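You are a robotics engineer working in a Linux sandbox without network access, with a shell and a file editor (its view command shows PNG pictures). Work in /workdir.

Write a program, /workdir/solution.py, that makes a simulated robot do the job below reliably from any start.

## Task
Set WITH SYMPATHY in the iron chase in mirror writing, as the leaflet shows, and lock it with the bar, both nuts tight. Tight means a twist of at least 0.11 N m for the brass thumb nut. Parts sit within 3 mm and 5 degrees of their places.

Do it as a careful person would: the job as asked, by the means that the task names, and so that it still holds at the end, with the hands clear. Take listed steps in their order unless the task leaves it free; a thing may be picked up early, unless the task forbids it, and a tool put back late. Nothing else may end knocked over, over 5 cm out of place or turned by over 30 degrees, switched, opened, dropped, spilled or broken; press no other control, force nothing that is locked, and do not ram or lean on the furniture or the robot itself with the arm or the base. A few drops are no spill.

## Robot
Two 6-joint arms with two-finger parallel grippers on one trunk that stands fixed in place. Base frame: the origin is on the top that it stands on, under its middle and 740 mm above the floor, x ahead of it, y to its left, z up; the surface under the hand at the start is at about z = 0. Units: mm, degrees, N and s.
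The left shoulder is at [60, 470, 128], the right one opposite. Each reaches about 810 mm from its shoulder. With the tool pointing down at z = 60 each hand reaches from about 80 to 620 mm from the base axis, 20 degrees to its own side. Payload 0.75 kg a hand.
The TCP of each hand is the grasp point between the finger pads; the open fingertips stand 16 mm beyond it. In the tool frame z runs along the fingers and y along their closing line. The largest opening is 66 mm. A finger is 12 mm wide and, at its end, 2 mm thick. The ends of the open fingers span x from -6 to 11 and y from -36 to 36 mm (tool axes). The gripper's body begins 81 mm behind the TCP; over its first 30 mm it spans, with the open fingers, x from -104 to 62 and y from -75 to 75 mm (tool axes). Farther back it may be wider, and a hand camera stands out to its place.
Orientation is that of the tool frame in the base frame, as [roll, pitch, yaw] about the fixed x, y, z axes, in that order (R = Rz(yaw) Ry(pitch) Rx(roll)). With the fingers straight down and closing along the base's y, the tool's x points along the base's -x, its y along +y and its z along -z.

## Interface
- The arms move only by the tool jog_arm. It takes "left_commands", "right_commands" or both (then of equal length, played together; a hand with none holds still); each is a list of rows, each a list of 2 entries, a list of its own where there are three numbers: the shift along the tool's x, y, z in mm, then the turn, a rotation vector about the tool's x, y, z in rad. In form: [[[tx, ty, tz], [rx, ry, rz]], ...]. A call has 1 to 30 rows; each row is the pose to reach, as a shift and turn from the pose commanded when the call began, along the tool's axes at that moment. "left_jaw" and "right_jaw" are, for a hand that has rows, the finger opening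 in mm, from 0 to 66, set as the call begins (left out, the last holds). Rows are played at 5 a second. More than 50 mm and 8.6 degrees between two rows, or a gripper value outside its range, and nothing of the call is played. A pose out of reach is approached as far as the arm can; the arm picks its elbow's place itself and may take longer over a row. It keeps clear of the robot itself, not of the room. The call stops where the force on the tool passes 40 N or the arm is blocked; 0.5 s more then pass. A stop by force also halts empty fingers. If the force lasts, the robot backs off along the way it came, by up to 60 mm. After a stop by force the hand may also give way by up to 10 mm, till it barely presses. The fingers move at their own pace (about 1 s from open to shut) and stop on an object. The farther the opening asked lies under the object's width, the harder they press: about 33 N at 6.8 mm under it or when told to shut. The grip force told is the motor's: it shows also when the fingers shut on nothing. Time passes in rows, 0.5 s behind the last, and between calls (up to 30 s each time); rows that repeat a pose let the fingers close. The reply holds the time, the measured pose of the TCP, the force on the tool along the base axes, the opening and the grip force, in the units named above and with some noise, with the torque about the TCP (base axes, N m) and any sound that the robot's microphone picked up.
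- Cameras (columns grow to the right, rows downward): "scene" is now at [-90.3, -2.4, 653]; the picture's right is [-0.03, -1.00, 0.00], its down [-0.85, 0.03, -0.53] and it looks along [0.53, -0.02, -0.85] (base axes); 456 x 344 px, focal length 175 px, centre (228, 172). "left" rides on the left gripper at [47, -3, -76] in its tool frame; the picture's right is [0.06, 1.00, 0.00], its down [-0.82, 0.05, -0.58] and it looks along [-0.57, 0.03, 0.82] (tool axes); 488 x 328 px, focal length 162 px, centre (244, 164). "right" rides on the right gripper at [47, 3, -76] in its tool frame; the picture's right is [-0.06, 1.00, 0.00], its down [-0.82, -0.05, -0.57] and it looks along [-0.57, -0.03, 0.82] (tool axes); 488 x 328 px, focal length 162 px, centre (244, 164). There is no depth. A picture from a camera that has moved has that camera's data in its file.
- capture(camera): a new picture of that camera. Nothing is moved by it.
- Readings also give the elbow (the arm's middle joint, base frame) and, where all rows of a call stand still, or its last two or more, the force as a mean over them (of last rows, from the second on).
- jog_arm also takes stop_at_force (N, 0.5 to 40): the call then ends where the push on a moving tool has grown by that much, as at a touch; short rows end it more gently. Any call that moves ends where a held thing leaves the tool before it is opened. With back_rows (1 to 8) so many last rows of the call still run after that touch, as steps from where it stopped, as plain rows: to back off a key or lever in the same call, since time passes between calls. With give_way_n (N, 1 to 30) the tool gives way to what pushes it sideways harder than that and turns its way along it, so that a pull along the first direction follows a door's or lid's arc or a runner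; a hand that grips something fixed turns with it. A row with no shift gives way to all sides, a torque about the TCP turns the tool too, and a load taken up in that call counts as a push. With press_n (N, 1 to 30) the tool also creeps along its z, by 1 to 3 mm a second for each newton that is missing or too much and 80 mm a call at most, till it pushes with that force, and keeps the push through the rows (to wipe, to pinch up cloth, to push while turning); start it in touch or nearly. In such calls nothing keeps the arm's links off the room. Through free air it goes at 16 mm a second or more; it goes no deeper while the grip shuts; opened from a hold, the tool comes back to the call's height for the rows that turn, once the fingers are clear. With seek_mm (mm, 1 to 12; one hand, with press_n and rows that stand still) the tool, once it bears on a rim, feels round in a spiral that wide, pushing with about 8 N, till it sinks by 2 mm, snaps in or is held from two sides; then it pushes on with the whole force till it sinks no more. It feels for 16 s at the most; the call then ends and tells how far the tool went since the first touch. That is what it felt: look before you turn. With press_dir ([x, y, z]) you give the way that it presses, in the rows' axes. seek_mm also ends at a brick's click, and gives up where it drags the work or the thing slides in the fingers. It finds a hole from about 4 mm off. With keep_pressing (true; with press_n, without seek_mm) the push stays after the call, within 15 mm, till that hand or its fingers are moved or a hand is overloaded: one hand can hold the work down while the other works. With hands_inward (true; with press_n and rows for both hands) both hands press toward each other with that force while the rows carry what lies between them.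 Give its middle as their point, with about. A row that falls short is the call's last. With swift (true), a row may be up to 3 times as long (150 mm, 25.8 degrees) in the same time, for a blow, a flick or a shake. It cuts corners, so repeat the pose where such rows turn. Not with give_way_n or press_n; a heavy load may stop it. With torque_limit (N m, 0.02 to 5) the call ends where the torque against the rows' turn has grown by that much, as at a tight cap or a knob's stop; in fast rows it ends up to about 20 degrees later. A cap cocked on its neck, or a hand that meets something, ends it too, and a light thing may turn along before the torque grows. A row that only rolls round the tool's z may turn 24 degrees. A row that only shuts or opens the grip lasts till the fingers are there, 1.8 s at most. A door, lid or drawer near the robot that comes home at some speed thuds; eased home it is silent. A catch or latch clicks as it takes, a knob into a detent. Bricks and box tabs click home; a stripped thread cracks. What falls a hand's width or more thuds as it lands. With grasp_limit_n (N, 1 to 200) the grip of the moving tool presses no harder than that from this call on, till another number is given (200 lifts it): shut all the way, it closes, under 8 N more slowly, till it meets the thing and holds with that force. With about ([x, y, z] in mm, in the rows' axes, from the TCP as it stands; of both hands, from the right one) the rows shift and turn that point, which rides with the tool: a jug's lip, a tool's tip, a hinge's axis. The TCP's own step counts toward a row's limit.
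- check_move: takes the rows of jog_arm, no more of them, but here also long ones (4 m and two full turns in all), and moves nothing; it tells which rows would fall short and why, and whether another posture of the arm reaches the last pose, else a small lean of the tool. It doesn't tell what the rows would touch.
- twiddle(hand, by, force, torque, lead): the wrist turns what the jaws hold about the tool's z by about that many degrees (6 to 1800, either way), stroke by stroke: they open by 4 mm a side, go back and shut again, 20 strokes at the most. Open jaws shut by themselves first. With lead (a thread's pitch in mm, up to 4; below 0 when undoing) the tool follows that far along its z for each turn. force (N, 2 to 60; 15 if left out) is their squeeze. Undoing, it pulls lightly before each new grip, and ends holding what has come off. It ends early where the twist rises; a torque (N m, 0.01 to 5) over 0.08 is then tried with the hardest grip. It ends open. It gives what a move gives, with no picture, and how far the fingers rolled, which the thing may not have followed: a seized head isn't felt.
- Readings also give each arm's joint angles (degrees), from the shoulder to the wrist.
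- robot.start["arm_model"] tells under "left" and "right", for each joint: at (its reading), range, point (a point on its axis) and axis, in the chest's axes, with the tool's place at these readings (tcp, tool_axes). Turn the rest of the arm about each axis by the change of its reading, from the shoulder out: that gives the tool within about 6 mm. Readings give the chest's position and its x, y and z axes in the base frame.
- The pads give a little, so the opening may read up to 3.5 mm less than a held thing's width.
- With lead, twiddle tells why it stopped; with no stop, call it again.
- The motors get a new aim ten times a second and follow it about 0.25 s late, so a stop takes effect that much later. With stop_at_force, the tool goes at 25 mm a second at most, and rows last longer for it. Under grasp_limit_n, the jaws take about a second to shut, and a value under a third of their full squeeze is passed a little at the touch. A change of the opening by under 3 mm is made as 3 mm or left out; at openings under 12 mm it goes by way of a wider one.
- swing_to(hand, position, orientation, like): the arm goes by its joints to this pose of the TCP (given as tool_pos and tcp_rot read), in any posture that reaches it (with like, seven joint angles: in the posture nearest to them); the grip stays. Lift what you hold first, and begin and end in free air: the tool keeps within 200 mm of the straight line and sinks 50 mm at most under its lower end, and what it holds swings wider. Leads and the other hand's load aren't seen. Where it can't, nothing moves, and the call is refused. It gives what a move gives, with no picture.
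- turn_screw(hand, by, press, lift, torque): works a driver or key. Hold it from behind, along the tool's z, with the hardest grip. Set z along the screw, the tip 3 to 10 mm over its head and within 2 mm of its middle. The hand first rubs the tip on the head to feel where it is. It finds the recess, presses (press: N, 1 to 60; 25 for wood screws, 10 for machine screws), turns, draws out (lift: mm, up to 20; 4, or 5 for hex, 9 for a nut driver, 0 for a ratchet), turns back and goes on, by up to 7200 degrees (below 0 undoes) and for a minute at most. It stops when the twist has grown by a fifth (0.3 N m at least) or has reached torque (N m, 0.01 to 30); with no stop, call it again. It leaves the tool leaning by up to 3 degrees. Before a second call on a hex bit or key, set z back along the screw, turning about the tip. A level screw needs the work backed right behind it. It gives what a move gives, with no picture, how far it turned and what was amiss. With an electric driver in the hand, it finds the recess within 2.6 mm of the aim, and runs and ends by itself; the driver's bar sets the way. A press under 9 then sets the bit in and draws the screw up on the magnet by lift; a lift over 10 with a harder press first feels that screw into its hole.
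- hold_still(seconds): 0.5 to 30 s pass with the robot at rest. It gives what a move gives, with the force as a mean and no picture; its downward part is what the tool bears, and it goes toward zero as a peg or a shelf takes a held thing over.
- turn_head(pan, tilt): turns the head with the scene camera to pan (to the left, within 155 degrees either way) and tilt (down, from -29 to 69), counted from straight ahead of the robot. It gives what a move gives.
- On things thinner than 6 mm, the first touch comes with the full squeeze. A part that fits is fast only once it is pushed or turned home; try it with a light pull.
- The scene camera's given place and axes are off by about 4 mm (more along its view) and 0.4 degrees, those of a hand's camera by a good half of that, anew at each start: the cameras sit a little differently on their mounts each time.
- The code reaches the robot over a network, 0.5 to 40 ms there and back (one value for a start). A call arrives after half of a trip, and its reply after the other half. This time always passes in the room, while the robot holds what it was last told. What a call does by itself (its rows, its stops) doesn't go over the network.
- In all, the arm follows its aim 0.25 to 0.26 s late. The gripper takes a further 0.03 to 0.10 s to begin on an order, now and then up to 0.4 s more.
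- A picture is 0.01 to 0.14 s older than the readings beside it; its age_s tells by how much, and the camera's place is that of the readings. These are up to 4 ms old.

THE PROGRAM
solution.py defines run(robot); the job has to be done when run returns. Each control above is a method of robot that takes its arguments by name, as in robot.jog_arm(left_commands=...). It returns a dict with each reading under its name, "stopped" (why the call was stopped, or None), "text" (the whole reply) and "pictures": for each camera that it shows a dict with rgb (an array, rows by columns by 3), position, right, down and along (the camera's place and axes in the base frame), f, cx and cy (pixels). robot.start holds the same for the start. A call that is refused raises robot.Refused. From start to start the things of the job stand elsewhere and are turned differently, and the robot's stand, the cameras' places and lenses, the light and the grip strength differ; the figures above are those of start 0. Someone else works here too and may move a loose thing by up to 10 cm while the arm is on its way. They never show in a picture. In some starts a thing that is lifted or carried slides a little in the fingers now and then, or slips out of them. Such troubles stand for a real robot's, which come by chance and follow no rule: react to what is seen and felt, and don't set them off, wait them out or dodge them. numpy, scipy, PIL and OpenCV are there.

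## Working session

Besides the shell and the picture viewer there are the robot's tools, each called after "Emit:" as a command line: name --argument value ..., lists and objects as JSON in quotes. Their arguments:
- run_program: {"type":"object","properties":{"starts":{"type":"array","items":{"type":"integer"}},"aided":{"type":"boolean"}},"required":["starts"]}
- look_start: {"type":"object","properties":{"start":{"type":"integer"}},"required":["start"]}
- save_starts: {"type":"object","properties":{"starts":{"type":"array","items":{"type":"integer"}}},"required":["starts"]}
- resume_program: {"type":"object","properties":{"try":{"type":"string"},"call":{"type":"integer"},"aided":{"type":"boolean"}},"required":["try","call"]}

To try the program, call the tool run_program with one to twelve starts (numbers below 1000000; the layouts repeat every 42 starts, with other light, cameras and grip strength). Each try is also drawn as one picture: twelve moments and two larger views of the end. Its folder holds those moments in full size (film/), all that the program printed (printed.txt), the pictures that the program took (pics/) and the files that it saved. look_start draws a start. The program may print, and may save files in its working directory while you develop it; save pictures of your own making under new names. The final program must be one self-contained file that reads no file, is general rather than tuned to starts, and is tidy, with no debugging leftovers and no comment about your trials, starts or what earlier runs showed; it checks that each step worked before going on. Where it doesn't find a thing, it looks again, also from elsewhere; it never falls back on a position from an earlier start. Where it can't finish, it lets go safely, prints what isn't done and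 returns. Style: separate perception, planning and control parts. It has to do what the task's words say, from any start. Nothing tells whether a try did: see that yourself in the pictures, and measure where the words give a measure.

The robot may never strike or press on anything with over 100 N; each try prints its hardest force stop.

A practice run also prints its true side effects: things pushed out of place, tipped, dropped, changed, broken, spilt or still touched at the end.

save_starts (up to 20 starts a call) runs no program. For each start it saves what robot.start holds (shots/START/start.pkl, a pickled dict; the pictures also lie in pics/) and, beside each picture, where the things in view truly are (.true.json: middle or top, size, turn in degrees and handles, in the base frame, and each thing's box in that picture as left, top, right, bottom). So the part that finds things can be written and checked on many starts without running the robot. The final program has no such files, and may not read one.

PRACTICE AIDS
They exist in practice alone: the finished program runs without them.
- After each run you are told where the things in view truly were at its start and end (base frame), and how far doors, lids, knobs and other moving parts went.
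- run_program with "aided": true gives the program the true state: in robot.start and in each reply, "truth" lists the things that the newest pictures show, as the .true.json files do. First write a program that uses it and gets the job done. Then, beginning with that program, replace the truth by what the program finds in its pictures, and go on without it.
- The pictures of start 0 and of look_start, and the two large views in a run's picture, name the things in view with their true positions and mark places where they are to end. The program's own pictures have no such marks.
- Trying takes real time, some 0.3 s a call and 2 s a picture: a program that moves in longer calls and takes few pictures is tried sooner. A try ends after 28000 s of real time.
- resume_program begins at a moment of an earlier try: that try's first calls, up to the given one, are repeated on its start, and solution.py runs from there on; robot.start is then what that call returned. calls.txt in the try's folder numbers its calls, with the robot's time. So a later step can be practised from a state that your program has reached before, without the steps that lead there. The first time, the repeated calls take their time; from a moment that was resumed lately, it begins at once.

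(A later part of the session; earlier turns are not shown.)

```bash
cd /workdir; sed -n 1,360p src/80_job.py
```

```text
class Scout:
    """Moves the hands about and keeps the bench's parts up to date from their pictures."""

    LOW, HIGH = np.array([-225.0, -480.0]), np.array([205.0, 480.0])

    def __init__(self, robot):
        base = inverse(self._find_mat(robot))
        self.bench = Bench()
        self.arms = [Arm(robot, name, base) for name in ('left', 'right')]
        self.planner = Planner(self.bench, self.arms, base)

    @staticmethod
    def _find_mat(robot):
        mat = find_mat(robot.start['pictures']['scene'])
        for pan, tilt in itertools.product((0, 25, -25), (58, 45)):
            if mat is None:
                robot.turn_head(pan=pan, tilt=tilt)
                mat = find_mat(robot.capture(camera='scene')['pictures']['scene'])
        if mat is None:
            raise Trouble('the mat was not found')
        return mat

    def _go(self, arm, goal, **options):
        if not arm.in_step:
            arm.resume_aim()
        if np.linalg.norm(goal[:3, 3] - arm.tool()[:3, 3]) > 150:
            arm.anchor = np.eye(4)
        load = load_points(arm.load.shape, arm.held) if arm.load else None
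        path = (self.planner.route(arm, arm.joints, goal, load, arm.load)
                or self.planner.route(arm, arm.joints, goal, load, arm.load, room=0.1))
        if path is None:
            raise Trouble(f'no free way for the {arm.name} arm')
        arm.parked = False
        arm.follow(path, 50 if arm.load else 70, rest=1, **options)

    def park(self, arm):
        if not arm.parked:
            self._go(arm, arm.calibration.shoulder @ pose(tool_down(0), (250, 0, 90)))
            arm.parked = True

    def travel(self, arm, goal, jaw=None):
        """Takes a hand to a pose through free air, with the other arm out of the way."""
        for other in self.arms:
            if other is not arm:
                self.park(other)
        self._go(arm, goal, **({} if jaw is None else {arm.name + '_jaw': jaw}))

    def back_off(self, arm):
        """Draws a hand out of the parts: an empty one along its fingers, a loaded one straight up."""
        if not arm.in_step:
            arm.resume_aim()
        tool = arm.tool()
        if arm.load:
            rise = SAFE_HEIGHT - 12 - apply(tool @ arm.held, arm.load.shape.corners)[:, 2].min()
            if rise > 0:
                arm.reach(shift(z=min(rise, 15)) @ tool, 8, free=False)
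                path = [joints for joints in arm.line(shift(z=rise) @ tool) if arm.chain.slack(joints) > 0]
                arm.follow(path + [arm.solve(backed_off(tool))], 20, free=False)
        elif apply(tool, TIP)[2] < SAFE_HEIGHT:
            arm.reach(tool @ shift(z=-12), 7)
            arm.reach(backed_off(tool), rest=1)

    def observe(self, stations):
        """The views from these arms and tool poses."""
        views = []
        for arm in sorted(self.arms, key=lambda arm: arm.parked):
            goals = [tool for taker, tool in stations if taker is arm]
            while goals:
                goals.sort(key=lambda tool: -np.abs((arm.solve(tool) - arm.joints) * (3, 3, 3, 1, 1, 0.8)).max())
                try:
                    self.travel(arm, goals.pop(), 66)
                    views.append(arm.look())
                    say('  view', arm.name, arm.tool()[:3, 3], views[-1].located, len(arm.calibration.sightings), difference(arm.tool(), arm.calibration.tool(arm.joints)) * DD)  #dev
                except Trouble as trouble:
                    say('  view failed', trouble)  #dev
                    self.back_off(arm)
        return views

    def calibrate(self):
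        """Lets each arm learn its errors from the mat, starting at a corner, where no grid line can be mistaken."""
        views = []
        for arm, side in zip(self.arms, (1, -1)):
            for x, y, yaw, tilt in ((-20, 310, 45, 0), (30, 400, -60, -12), (-60, 330, -20, 12), (60, 270, 80, 0)):
                choices = [pose(tool_down(side * (yaw + more) * DEG, tilt * DEG), (x, side * y, 135)) for more in (0, -30, 30, -60)]
                views += self.observe([(arm, tool) for tool in choices if self.planner.strain(arm, tool) < NEVER][:1])
        return views

    def survey(self, low, high, views=()):
        """Looks over the table between two corners, forgets the loose parts that are gone and adds new ones."""
        low, high = np.maximum(low, self.LOW), np.minimum(high, self.HIGH)
        points = lattice(*[np.linspace(a, b, int((b - a) / 35) + 2) for a, b in zip(low, high)], [20.0])
        count = 3 + int(np.prod(high - low) / 26000)
        stations = self.planner.viewpoints(points, UP, count, (120,), (-15, 0, 15, 30), 25 + count * 1.5, views)
        views = list(views) + self.observe(stations)
        if len(views) > count:
            views = [arm.calibration.locate(view.picture, view.opening, False)
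                     for arm in self.arms for view in views if view.calibration is arm.calibration]
        for view in views_of(views, self.bench.chase.corners, 2) if self.bench.of(CHASE) else ():
            if np.linalg.norm(view.frame[:3, 3] - self.bench.chase.centre) < 240:
                self.check_chase(view)
        for part in self.bench.loose:
            if (part.centre[:2] > low).all() and (part.centre[:2] < high).all():
                chosen = views_of(views, part.corners, 7)
                if not chosen or self.bench.fit(part, chosen).match < 0.5:
                    self.bench.parts.remove(part)
        self.bench.discover(views, low, high)
        for part in [part for part in self.bench.parts if not part.sure and not part.studies]:
            self.study(part)
        say('bench', *['\n    ' + desc(part) for part in self.bench.parts])  #dev

    def take_stock(self):
        """Calibrates the arms and finds the parts; it looks again while the chase is missing."""
        views = self.calibrate()
        for _ in range(3):
            self.survey(self.LOW, self.HIGH, views)
            if self.bench.of(CHASE):
                return
            views = []
        raise Trouble('the chase was not found')

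    def study(self, part):
        """Looks at a part from several sides and reads it anew; drops it from the bench if nothing is there."""
        faces = np.vstack([np.eye(3), -np.eye(3)])
        normals = faces @ part.frame[:3, :3].T
        shown = normals[:, 2] > -0.5
        points = apply(part.frame, faces * part.shape.half)
        stations = self.planner.viewpoints(points[shown], normals[shown], 3, (80, 110), (-15, 0, 15, 30, 45), 25, part.views)
        views = part.views[-5:] + self.observe(stations)
        say('study', desc(part))  #dev
        self.bench.parts.remove(part)
        found = [self.bench.refit(Part(part.shape, part.frame), views)]
        if part.shape.name in BLOCKS:
            found = [self.bench.best_block(views, found[0].frame, part.shape.half), self.bench.find_block(views, part.centre)]
        else:
            found.append(self.bench.find_other(part.shape, views, part.centre, np.arctan2(-part.frame[0, 1], part.frame[1, 1])))
        best = max(filter(None, found), key=lambda other: other.gain, default=None)
        say('   ->', *[other and desc(other) for other in found])  #dev
        if best and best.match > 0.42 and self.bench.has_room(best):
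            best.studies = part.studies + 1
            self.bench.parts.append(best)

    def search(self, shape, place):
        """Looks for a missing part in ever wider circles."""
        say('search', shape.name, place)  #dev
        count = len(self.bench.parts)
        for radius in (45, 135, 1000):
            radius += shape.half.max() - 15
            self.survey(place[:2] - radius, place[:2] + radius)
            if len(self.bench.parts) > count:
                return

    def lose(self, part, place):
        self.bench.parts.remove(part)
        self.search(part.shape, place)

    def confirm(self, part, view, read):
        """Checks in a close view that a part is still where it was, and that a block is the one it was taken for."""
        moved = self.bench.track(part, view)
        say('    pick', moved, desc(self.bench.last))  #dev
        if moved is None:
            self.lose(part, part.centre)
        if moved is None or moved > 4:
            raise Trouble(f'the {part.shape.name} was not where it had been seen')
        if read and not self.bench.read_again(part):
            raise Trouble(f'the {part.shape.name} had been misread')
        if read and not part.sure and part.studies < 2:
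            self.study(part)
            raise Trouble(f'the {part.shape.name} could not be read')

    def find_again(self, part, view, expected):
        """Measures a part that has just been put down or pushed."""
        part.frame = expected
        self.bench.refit(part, [view])
        say('    rest', desc(part), difference(part.frame, expected) * DD)  #dev
        if part.match < 0.55:
            count = len(self.bench.parts)
            self.study(part)
            if len(self.bench.parts) < count:
                self.search(part.shape, expected[:3, 3])
        elif part.shape.name in BLOCKS and not part.sure:
            self.bench.read_again(part)

    def check_chase(self, view):
        """Measures the chase in a view; False if it isn't where it was."""
        chase, solids = self.bench.chase, self.bench.around(self.bench.chase)
        fits = [fit_edges(Part(CHASE, chase.frame), [view], solids, reaches, (give, give, 1e-3, 1e-5, 1e-5, give / 120))
                for give, reaches in ((0.15, (2, 1.5)), (2, (4, 2.5, 1.5)), (5, (12, 7, 4, 2.5, 1.5)))]
        best = fits[np.argmax([found.gain - doubt for found, doubt in zip(fits, (0, 5, 10))])]
        say('    chase', view.located, fits.index(best), *[f'{f.gain:.0f}' for f in fits], f'm{best.match:.2f}', best.centre[:2], f'{heading(best.frame) / DEG:.2f}')  #dev
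        if best.match > 0.4:
            self.bench.move(chase, best.frame)
        return best.match > 0.4

    def view_chase(self, seen):
        """Adds views of the inside of the chase to those seen; it is searched for if they don't show it."""
        for _ in range(3):
            points = apply(self.bench.chase.frame, lattice((-45, -10, 15, 45), (-75, -25, 25, 75), [15]))
            views = self.observe(self.planner.viewpoints(points, UP, 3, (90, 120), (-15, 0, 15, 30), 30, seen))
            if sum(map(self.check_chase, views)) > len(views) / 2:
                return seen + views
            self.find_chase()
        raise Trouble('the chase was not found again')

    def find_chase(self):
        """Finds the chase after it has been moved, with what is set in it."""
        old = self.bench.chase
        filling = [part for part in self.bench.parts if part.set]
        self.bench.parts = [part for part in self.bench.parts if part not in filling + [old]]
        self.survey(old.centre[:2] - 220, old.centre[:2] + 220)
        new = (self.bench.of(CHASE) or [old])[0]
        self.bench.parts = [part for part in self.bench.parts if not within(part, new)] + filling + [old]
        self.bench.move(old, new.frame)


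class Setter:
    """Picks the parts and sets them in the chase."""

    def __init__(self, scout):
        self.scout, self.bench, self.planner = scout, scout.bench, scout.planner
        self.filled, self.started, self.in_doubt = [None] * len(SLOTS), {}, False

    def offset(self, part, index):
        """A part's shift and turn from its place, in the chase's axes."""
        frame = inverse(self.bench.chase.frame) @ part.frame
        steps = [difference(frame @ turned, SLOTS[index].frame) for turned in symmetries(part.shape)]
        return min(steps, key=lambda step: abs(step[5])) * (1, 1, 1, 1, 1, part.shape is not NUT)

    def strays(self, part, index):
        """The least and the most that a part's corners are off their places, along the chase's axes."""
        step, corners = self.offset(part, index), part.shape.corners @ SLOTS[index].frame[:3, :3].T
        shifts = step[:3] + corners @ turn(step[3:]).T - corners
        return shifts.min(0), shifts.max(0)

    def is_placed(self, part, index):
        """Whether a part lies so near its place that what follows will bring it home."""
        (low, high), (least, most) = self.strays(part, index), {
            NUT: ((-3, -3, -3), (3, 3, 9)), BAR: ((-2.5, -2.5, -4), (2.5, 2.5, 3)),
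            STRIP: ((-40, -9, -5), (5, 9, 5))}.get(part.shape, ((-4, -3, -4), (3, 7, 2.5)))
        return (low > least).all() and (high < most).all()

    def is_packed(self, strip, index):
        return self.is_placed(strip, index) and self.strays(strip, index)[0][0] > -1.2

    def mark_set(self, part, index):
        say('HOME', index, part.shape.name, self.offset(part, index) * DD, 't', max(arm.reply['clock'] for arm in self.scout.arms), f'cpu {time.process_time():.0f}')  #dev
        self.filled[index], part.set = part, True
        self.in_doubt |= index + 1 < len(SLOTS) and SLOTS[index + 1].shape is BAR

    def enclose(self, arm, goal):
        """Brings open fingers round a part."""
        arm.reach(goal @ shift(z=-22))
        arm.settle(goal @ shift(z=-22), 1.2, 3, 3)
        arm.creep(goal)
        rep(arm, '    at', goal)  #dev
        if (inverse(arm.tool()) @ goal)[2, 3] > 6 or arm.settle(goal, 0.9, 1, 5) > 2.5:
            raise Trouble('the fingers did not get round a part')

    def take(self, move):
        """Checks that the part is as expected, grips it and lifts it."""
        part, (_, arm, grasp, opening) = move.part, move.pick
        self.scout.travel(arm, backed_off(part.frame @ grasp.entry), opening)
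        KIND[0] = 'pick'  #dev
        self.scout.confirm(part, arm.look(), move.rest is None and part.shape.name in BLOCKS)
        self.enclose(arm, part.frame @ grasp.entry)
        arm.set_jaw(0)
        rep(arm, '    shut', part.frame @ grasp.entry)  #dev
        if not -4.5 < arm.opening - grasp.width < 1.5:
            arm.set_jaw(opening)
            raise Trouble(f'the grip on the {part.shape.name} failed')
        held = inverse(arm.tool()) @ part.frame
        held = nudged(held, np.r_[0, -held[1, 3], 0, np.cross(held[:3, :3] @ grasp.hold[:3, 1], (0, 1, 0))])
        arm.load, arm.held, part.views = part, held, []
        self.scout.back_off(arm)

    def check_load(self, arm):
        """Measures in a new picture how the part sits in the fingers. Returns the view."""
        KIND[0] = 'held'  #dev
        view, part = arm.look(), arm.load
        tool = arm.tool()
        tries = [fit_edges(Part(part.shape, part.frame), [view], [], (4, 2.5, 1.5), (1, 0.3, 1.2, 0.01, 0.1, 0.015), tool[:3, :3])]
        for x, z, pitch in lattice((0, -4, 4), (0, 5), (0, -0.25, 0.25)) if tries[0].match < 0.62 else ():
            start = Part(part.shape, tool @ nudged(arm.held, np.array([x, 0, z, 0, pitch * (part.shape.half.max() < 30), 0])))
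            tries.append(fit_edges(start, [view], [], (7, 4, 2.5, 1.5), (3, 0.3, 3, 0.01, 0.2, 0.015), tool[:3, :3]))
        best = max(tries, key=lambda found: found.gain + 3 * (found is tries[0]))
        say('    held', f'm{best.match:.2f} n{best.support:.0f}', tries.index(best), difference(inverse(tool) @ best.frame, arm.held) * DD, arm.opening)  #dev
        if best.match < 0.4:
            raise Trouble(f'the {part.shape.name} is not seen in the fingers')
        part.frame, arm.held = best.frame, inverse(tool) @ best.frame
        return view

    def let_go(self, arm, spare=11):
        part = arm.load
        part.frame, part.flat = arm.tool() @ arm.held, False
        arm.load = None
        arm.set_jaw(arm.opening + spare)
        self.scout.back_off(arm)

    def check_rest(self, arm, part, expected):
        KIND[0] = 'rest'  #dev
        view = arm.look()
        if within(part, self.bench.chase):
            self.scout.check_chase(view)
        self.scout.find_again(part, view, expected)

    def lay_down(self, arm, target, rest):
        part = arm.load
        self.scout.travel(arm, shift(z=55) @ target @ inverse(arm.held))
        with contextlib.suppress(Trouble):
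            self.check_load(arm)
        goal = shift(z=1) @ target @ inverse(arm.held)
        arm.reach(shift(z=14) @ goal)
        with contextlib.suppress(Trouble):
            arm.creep(goal)
        rep(arm, '    down', goal)  #dev
        if arm.miss(goal) > 10:
            raise Trouble(f'the {part.shape.name} could not be laid down')
        self.let_go(arm)
        self.check_rest(arm, part, rest)

    def _tool(self, arm, target, x, y, z, roll=0.0):
        """The tool's pose that has the load so far from a target, in the chase's axes."""
        return self.bench.chase.frame @ nudged(target, np.array([x, y, z, roll, 0, 0])) @ inverse(arm.held)

    def _aim(self, arm):
        if not self.scout.check_chase(self.check_load(arm)):
            raise Trouble('the chase is not where it was')

    def _bring(self, arm, target, *offset, limit=6.0):
        """Creeps with the load to an offset from a target, within a limit. Returns the offset that it has got to."""
        goal = self._tool(arm, target, *offset)
        arm.creep(goal, 4)
        rep(arm, '    bring' + str(np.round(offset[:3], 1)), goal)  #dev
        if arm.miss(goal, 3) > limit:
            raise Trouble(f'the {arm.load.shape.name} met something on its way')
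        return difference(inverse(self.bench.chase.frame) @ arm.tool() @ arm.held, target)[:3]

    def set_block(self, arm, index, target):
        """Lowers a block beside its place, slides it against the back and its neighbour, and eases off.

        The narrow I would topple under the push along the row, so the next block slides it home."""
        neighbour = index > 0 and SLOTS[index - 1].shape is not STRIP
        gap = max(self.strays(self.filled[index - 1], index - 1)[1][1], 0) if neighbour else 0
        self.scout.travel(arm, self._tool(arm, target, -4, gap + 4, 45))
        self._aim(arm)
        arm.reach(self._tool(arm, target, -4, gap + 4, 28), 12)
        if SLOTS[index].spare < 10:
            self._close_row(arm, target, gap)
        else:
            self._bring(arm, target, -4, gap + 4, 1.5, limit=3)
            self._bring(arm, target, 1.2, gap + 3, 1.2)
            if arm.load.shape is not BLOCKS['I']:
                y = self._bring(arm, target, 1.2, -2.2, 1.5)[1]
                self._bring(arm, target, 1.2, y + 0.8, 1.5)
        self.let_go(arm)

    def _close_row(self, arm, target, gap):
        """Packs a row with its last block held above the chase's wall, then lowers that along its neighbour."""
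        for ease in (-0.6, 0.4, -1.3, 1):
```

```bash
cd /workdir; sed -n 361,700p src/80_job.py
```

```text
            self._bring(arm, target, -2.5, gap + 3, 16, limit=3.5)
            y = self._bring(arm, target, -2.5, -2, 15.5)[1]
            if self._bring(arm, target, -2.5, y + ease, 5.5, limit=NEVER)[2] < 10.2:
                self._bring(arm, target, -2.5, y + 0.6, 1.5, limit=3.5)
                return self._bring(arm, target, 1.2, y + 0.6, 1.5)
            self._bring(arm, target, -2.5, y + 1, 27, limit=NEVER)
            self._aim(arm)
        raise Trouble(f'the {arm.load.shape.name} does not fit in its row')

    def set_strip(self, arm, index, target):
        """Dips one end of a strip in, touches the wall with it, and lays the strip a finger's room from the type."""
        back = min(SLOTS[index].spare - 1.3, 15)
        entry = -back + 2.5 * (back < 15)
        self.scout.travel(arm, self._tool(arm, target, entry, 3.5, 45))
        self._aim(arm)
        arm.reach(self._tool(arm, target, entry, 3.5, 32, DIP), 12)
        for side in (1, -1):
            for x, y, z in ((entry, 3.5, 18.5), (-back, 3.5, 17), (-back, 3.5, 13), (-back, -2.3, 13)):
                self._bring(arm, target, x, side * y, z, side * DIP)
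            if self._bring(arm, target, -back, -side, 3, limit=NEVER)[2] < 8:
                return self.let_go(arm, 5)
        raise Trouble('the strip does not go down')

    def push_strip(self, part, index):
        """Pushes a strip that lies in the chase up to the type, which packs the row."""
        choice = self.planner.push(SLOTS[index])
        if choice is None:
            raise Trouble('the strip is out of reach')
        arm, tool = choice[0], inverse(self.bench.chase.frame) @ choice[1]
        self.scout.travel(arm, backed_off(self.bench.chase.frame @ shift(-15) @ tool), PUSH_OPENING)
        self.check_rest(arm, part, part.frame)
        if part not in self.bench.parts or not self.is_placed(part, index):
            raise Trouble('the strip does not lie flat in the chase')
        chase, behind = self.bench.chase.frame, self.offset(part, index)[0] - 7
        arm.reach(chase @ shift(behind, 0, 16) @ tool)
        for ahead in (behind, 5.5, -5):
            arm.creep(chase @ shift(ahead) @ tool)
            rep(arm, '    push', chase @ tool)  #dev
        self.scout.back_off(arm)
        self.check_rest(arm, part, chase @ SLOTS[index].frame)
        if part in self.bench.parts and self.is_packed(part, index):
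            self.mark_set(part, index)

    def _peck(self, arm, target, aside, above, holes):
        """Lowers the load onto the studs' tops, harder if it seems to give. True if they have gone into its holes."""
        feet = np.array([(0, y, -arm.load.shape.half[2]) for y in holes])
        for push in (5, 8):
            arm.creep(self._tool(arm, target, *aside, above - push), 2)
            rep(arm, '    peck', self._tool(arm, target, *aside, above))  #dev
            self._aim(arm)
            depth = STUD_TOP - apply(inverse(self.bench.chase.frame) @ arm.load.frame, feet)[:, 2].max()
            say('    holes', (apply(inverse(self.bench.chase.frame) @ arm.load.frame, feet) - (STUD_X, 0, STUD_TOP)).ravel())  #dev
            if not 1.6 < depth < 3:
                break
        return depth > 2.6

    def thread_on(self, arm, target, holes):
        """Brings the load's holes over the studs and lowers it a little, again and again till they are in."""
        above = STUD_TOP - target[2, 3] + arm.load.shape.half[2]
        self.scout.travel(arm, self._tool(arm, target, 0, 0, above + 22))
        self._aim(arm)
        for attempt in range(14):
            aside = rz(2.4 * attempt)[:2, 0] * 0.6 * max(attempt - 1, 0) ** 0.5
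            arm.reach(self._tool(arm, target, *aside, above + 4), 6)
            self._aim(arm)
            arm.settle(self._tool(arm, target, *aside, above + 3), 0.45, 1.5)
            rep(arm, '    over', self._tool(arm, target, *aside, above + 3))  #dev
            if self._peck(arm, target, aside, above, holes):
                return
        raise Trouble(f'the {arm.load.shape.name} would not go on')

    def set_bar(self, arm, index, target):
        """Threads the bar on the studs, dips one end in, touches the wall with it and lowers the other."""
        self.thread_on(arm, target, (-STUD_Y, STUD_Y))
        for side in (1, -1, 1, -1):
            for x, y, z in ((0, 2, 18), (0, 2, 12.5), (-0.5, -3.3, 12.5)):
                self._bring(arm, target, x, side * y, z, side * DIP, limit=NEVER)
            if self._bring(arm, target, -0.5, side * -2.2, 6, limit=NEVER)[2] < 10:
                return self.let_go(arm, 5)
        raise Trouble('the bar does not go down')

    def set_nut(self, arm, index, target):
        self.thread_on(arm, target, (0,))
        nut, arm.load = arm.load, None
        nut.set, self.started[index] = True, [nut, 0.0]
        self.turn_nut(arm, index)

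    def resume_nut(self, nut, index):
        """Takes hold again of a nut that was left on its stud."""
        nut.set, self.started[index] = True, self.started.get(index, [nut, 0.0])
        choice = self.planner.easiest([self._hold_nut(index, yaw) for yaw in np.arange(0, 360, 30) * DEG])
        if choice is None:
            raise Trouble('the nut is out of reach')
        arm, tool = choice[0], inverse(nut.frame) @ choice[1]
        self.scout.travel(arm, backed_off(nut.frame @ tool), NUT_OPENING + 5)
        height = self._nut_height(arm, index)
        self.started[index][1] = max(self.started[index][1], (THREAD - height + 1.5) * 2 * np.pi)
        self.enclose(arm, nut.frame @ tool)
        self._grip_nut(arm)
        self.turn_nut(arm, index)

    def _nut_height(self, arm, index):
        """How far a started nut is seen to be above the bar. One that isn't on its stud is looked for."""
        view, nut = arm.look(), self.started[index][0]
        self.scout.check_chase(view)
        seen = fit_edges(Part(NUT, nut.frame), [view], self.bench.around(nut), (5, 3, 2, 1.5), (0.3, 0.3, 4, 1e-4, 1e-4, 1e-4))
        say('    nut', seen.match, self.offset(seen, index) * DD)  #dev
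        if seen.match < 0.45:
            del self.started[index]
            self.scout.lose(nut, nut.centre)
            raise Trouble('the nut is not on its stud')
        return self.offset(seen, index)[2]

    def _grip_nut(self, arm):
        arm.set_jaw(0)
        if arm.opening < 23:
            arm.set_jaw(NUT_OPENING)
            raise Trouble('the grip on the nut failed')

    def _hold_nut(self, index, yaw):
        """The tool's pose on a started nut, which has sunk by the thread's pitch of 1 mm for each turn."""
        nut, turned = self.started[index]
        nut.frame = self.bench.chase.frame @ shift(z=max(THREAD - turned / (2 * np.pi), 0)) @ SLOTS[index].frame
        return nut.frame @ pose(rz(yaw)) @ NUT_HOLD

    def _swivel(self, arm, index, angle, **options):
        """Takes the hand clockwise round a nut's axis. Returns the last pose aimed at."""
        start = heading(inverse(self._hold_nut(index, 0) @ inverse(NUT_HOLD)) @ arm.tool() @ inverse(NUT_HOLD))
        tools = [self._hold_nut(index, start - part) for part in np.linspace(0, angle, 2 + int(abs(angle) / (15 * DEG)))[1:]]
        arm.follow([arm.solve(tool) for tool in tools], 70, free=False, **options)
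        return tools[-1]

    def _stroke(self, arm, index, end):
        """Turns a gripped nut till the wrist's roll is at an end, by small steps near the bar. True if it is tight."""
        twists = [0.0]
        while arm.joints[5] < end - 3 * DEG:
            start, free_run = arm.joints[5], THREAD * 2 * np.pi - self.started[index][1]
            angle = min(end - start, max(free_run, (4 if twists[-1] > 0.05 else 10) * DEG))
            goal = self._swivel(arm, index, angle, **({'torque_limit': 0.15} if angle > 20 * DEG else {}))
            self.started[index][1] += arm.joints[5] - start
            twists.append(arm.twist())
            rep(arm, f'      turn {self.started[index][1] / DEG:.0f} tw {twists[-1]:.2f} {arm.reply[arm.name + "_torque"][2]}', goal)  #dev
            if twists[-1] > 0.24 or max(twists[:-3], default=0) > max(0.13, max(twists[-3:]) - 0.01):
                return True
        return False

    def turn_nut(self, arm, index):
        """Screws down the nut between the fingers, stroke by stroke."""
        low, high = arm.roll_range()
        say('    range', low / DEG, high / DEG, arm.joints / DEG)  #dev
        try:
            while not self._stroke(arm, index, high):
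                if self.started[index][1] > 10 * 2 * np.pi:
                    raise Trouble('the nut does not get tight')
                arm.set_jaw(NUT_OPENING)
                goal = self._swivel(arm, index, low - arm.joints[5])
                rep(arm, '    back', goal)  #dev
                arm.settle(goal, 1.2, 1.5, 3)
                self._grip_nut(arm)
                rep(arm, '    shut', goal)  #dev
        finally:
            arm.set_jaw(NUT_OPENING)
        self.scout.back_off(arm)
        if self._nut_height(arm, index) < 4:
            self.mark_set(self.started[index][0], index)

    def strangers(self, index):
        """The loose parts that lie in or on the chase, save one that is in the place to be filled next."""
        return [part for part in self.bench.loose if within(part, self.bench.chase)
                and not (part.shape is SLOTS[index].shape and self.is_placed(part, index))]

    def fill(self, index):
        """Does the next step toward having a slot filled. What doesn't belong in the chase is taken out first."""
        slot, strangers = SLOTS[index], self.strangers(index)
        if index in self.started:
            return self.resume_nut(self.started[index][0], index)
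        loose = [part for part in self.bench.loose if part.shape is slot.shape]
        for part in loose:
            if self.is_placed(part, index):
                return {STRIP: self.push_strip, NUT: self.resume_nut}.get(slot.shape, self.mark_set)(part, index)
        others = [part for part in strangers if part not in loose or self.in_doubt]
        clearing = next(filter(None, map(self.planner.relay, others)), None)
        parts = [part for part in loose if part in strangers] or [part for part in loose if part.sure] or loose
        if clearing or set(others) - set(loose):
            self.carry(clearing, index, others[0])
        elif parts:
            goals = [self.bench.chase.frame @ slot.frame @ turned for turned in symmetries(slot.shape)]
            self.carry(self.planner.next_move(parts, goals), index, parts[0])
        else:
            self.look_for(slot.shape, index)

    def carry(self, move, index, wanted=None):
        """Makes a move. Without one, the part that is wanted may not lie as it is thought to."""
        if move is None:
            if wanted:
                self.scout.study(wanted)
            raise Trouble('no way was found to grip a part')
        part, arm, entry = move.part, move.pick.arm, move.part.frame @ move.pick.grasp.entry
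        say(f'move {index} {desc(part)} {arm.name} cost {move.cost:.1f} open {move.pick.opening} tilt {lean(entry @ pose(ry(np.pi))) / DEG:.0f} roll {move.pick.grasp.roll / DEG:.0f}', 'direct' if move.rest is None else move.target[:3, 3])  #dev
        target = inverse(self.bench.chase.frame) @ move.target
        try:
            self.take(move)
            if move.rest is not None:
                return self.lay_down(arm, move.target, move.rest)
            if part.shape is NUT:
                return self.set_nut(arm, index, target)
            {STRIP: self.set_strip, BAR: self.set_bar}.get(part.shape, self.set_block)(arm, index, target)
            place = self.bench.chase.frame @ target
            self.check_rest(arm, part, shift(*(part.centre - place[:3, 3])[:2]) @ place)
            self.in_doubt |= not self.is_placed(part, index)
        except Trouble as trouble:
            say('trouble', trouble)  #dev
            self.planner.failures.append((arm, entry))
            if arm.load:
                self.in_doubt |= move.rest is None
                self.put_back(arm)
            raise

    def put_back(self, arm):
        """After trouble, lays what a hand still holds on the mat, or looks for what it has lost."""
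        part = arm.load
        for _ in range(3):
            with contextlib.suppress(Trouble):
                arm.set_jaw(0)
                if arm.opening < 5:
                    break
                self.scout.back_off(arm)
                move = self.planner.unload(arm)
                if move:
                    self.lay_down(arm, move.target, move.rest)
            if not arm.load:
                return
        place = arm.tool()[:3, 3]
        self.empty_hand(arm)
        self.scout.lose(part, place)

    def empty_hand(self, arm):
        """Lowers what a hand may hold straight down, lets go of it and backs off."""
        if arm.load and arm.opening > 5:
            bottom = apply(arm.tool() @ arm.held, arm.load.shape.corners)[:, 2].min()
            with contextlib.suppress(Trouble):
                arm.creep(shift(z=self.bench.level(arm.tool()[:3, 3]) - bottom) @ arm.tool())
        if arm.load:
            arm.load = None
            arm.set_jaw(arm.opening + 10)
        self.scout.back_off(arm)

    def look_for(self, shape, index):
        """Looks closer at the parts that may have been misread, turns them up, or else looks everywhere."""
        doubtful = [part for part in self.bench.loose if part.shape.colour == shape.colour == WOOD
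                    and (not part.sure or len(self.bench.of(part.shape)) > NEEDED[part.shape])]
        part = min(doubtful, key=lambda part: (part.studies, -part.match), default=None)
        if part and part.studies < 2:
            self.scout.study(part)
        elif part and not part.sure and part.studies < 4 and part.match > 0.55 and lean(part.frame) > 45 * DEG:
            part.studies += 1
            self.carry(self.planner.relay(part), index)
        else:
            self.scout.survey(self.scout.LOW, self.scout.HIGH)

    def is_home(self, index, views):
        """Whether the views show a set part in its place. A strip is hidden by what follows it."""
        part = self.filled[index]
        if part.shape is STRIP and self.filled[index + 1]:
            return True
        seen, views = Part(part.shape, part.frame), views_of(views, part.corners, 4)
        self.bench.parts[self.bench.parts.index(part)] = seen
        self.bench.refit(seen, views)
        legible = legibility(seen, views, self.bench.around(seen)) if part.shape.name in BLOCKS else 1
        self.bench.parts[self.bench.parts.index(seen)] = part
        say('    home', index, desc(seen), f'l{legible:.2f}', *self.strays(seen, index))  #dev
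        home = seen.match > 0.42 and legible > 0.3 and (self.is_packed if part.shape is STRIP else self.is_placed)(seen, index)
        part.frame = seen.frame if home else part.frame
        return home

    def faults(self):
        """Looks the chase over, twice if need be. Returns the filled slots whose parts aren't right."""
        views, faults = [], [index for index, part in enumerate(self.filled) if part]
        for _ in range(2):
            views = self.scout.view_chase(views)
            faults = [index for index in faults if not self.is_home(index, views)]
            if not faults:
                break
        return faults

    def mend(self):
        """While no nut is on, takes a part that isn't right, and all that was set after it, for loose again."""
        self.in_doubt, faults = False, self.faults()
        say('mend', faults)  #dev
        if faults and not self.started:
            undone = list(filter(None, self.filled[faults[0]:]))
            self.filled[faults[0]:] = [None] * (len(SLOTS) - faults[0])
            for part in undone:
                part.set = False
            self.scout.study(undone[0])

    def work(self):
        """Fills the slots in their order; the chase is looked over before it is locked and when things go wrong."""
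        steps = collections.Counter()
        for k in range(START[0]): self.filled[k] = False  #dev
        while None in self.filled:
            index = self.filled.index(None)
            self.scout.arms[0].robot.note('state', state=snap(self))  #dev
            if index >= STOP[0]: return  #dev
            steps[index] += 1
            if steps[index] > 24:
                raise Trouble(f'the {SLOTS[index].shape.name} could not be set')
            try:
                self.mend() if self.in_doubt and not self.strangers(index) or steps[index] % 8 == 0 else self.fill(index)
            except Trouble as trouble:
                say('TROUBLE', trouble)  #dev
                for arm in self.scout.arms:
                    with contextlib.suppress(Trouble):
                        self.empty_hand(arm)


def run(robot):
    robot = Logged(robot)  #dev
    scout, undone = None, range(len(SLOTS))
    try:
        scout = Scout(robot)
        scout.take_stock()
        setter = Setter(scout)
        try:
            setter.work()
        finally:
            undone = [index for index, part in enumerate(setter.filled) if not part]
        undone += setter.faults()
    except Trouble as trouble:
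        print('Stopped:', trouble)
    for arm in scout.arms if scout else ():
        with contextlib.suppress(Trouble):
            scout.park(arm)
    print('Not in place: ' + ', '.join(SLOTS[index].shape.name for index in undone) if undone else 'Set and locked.')
```

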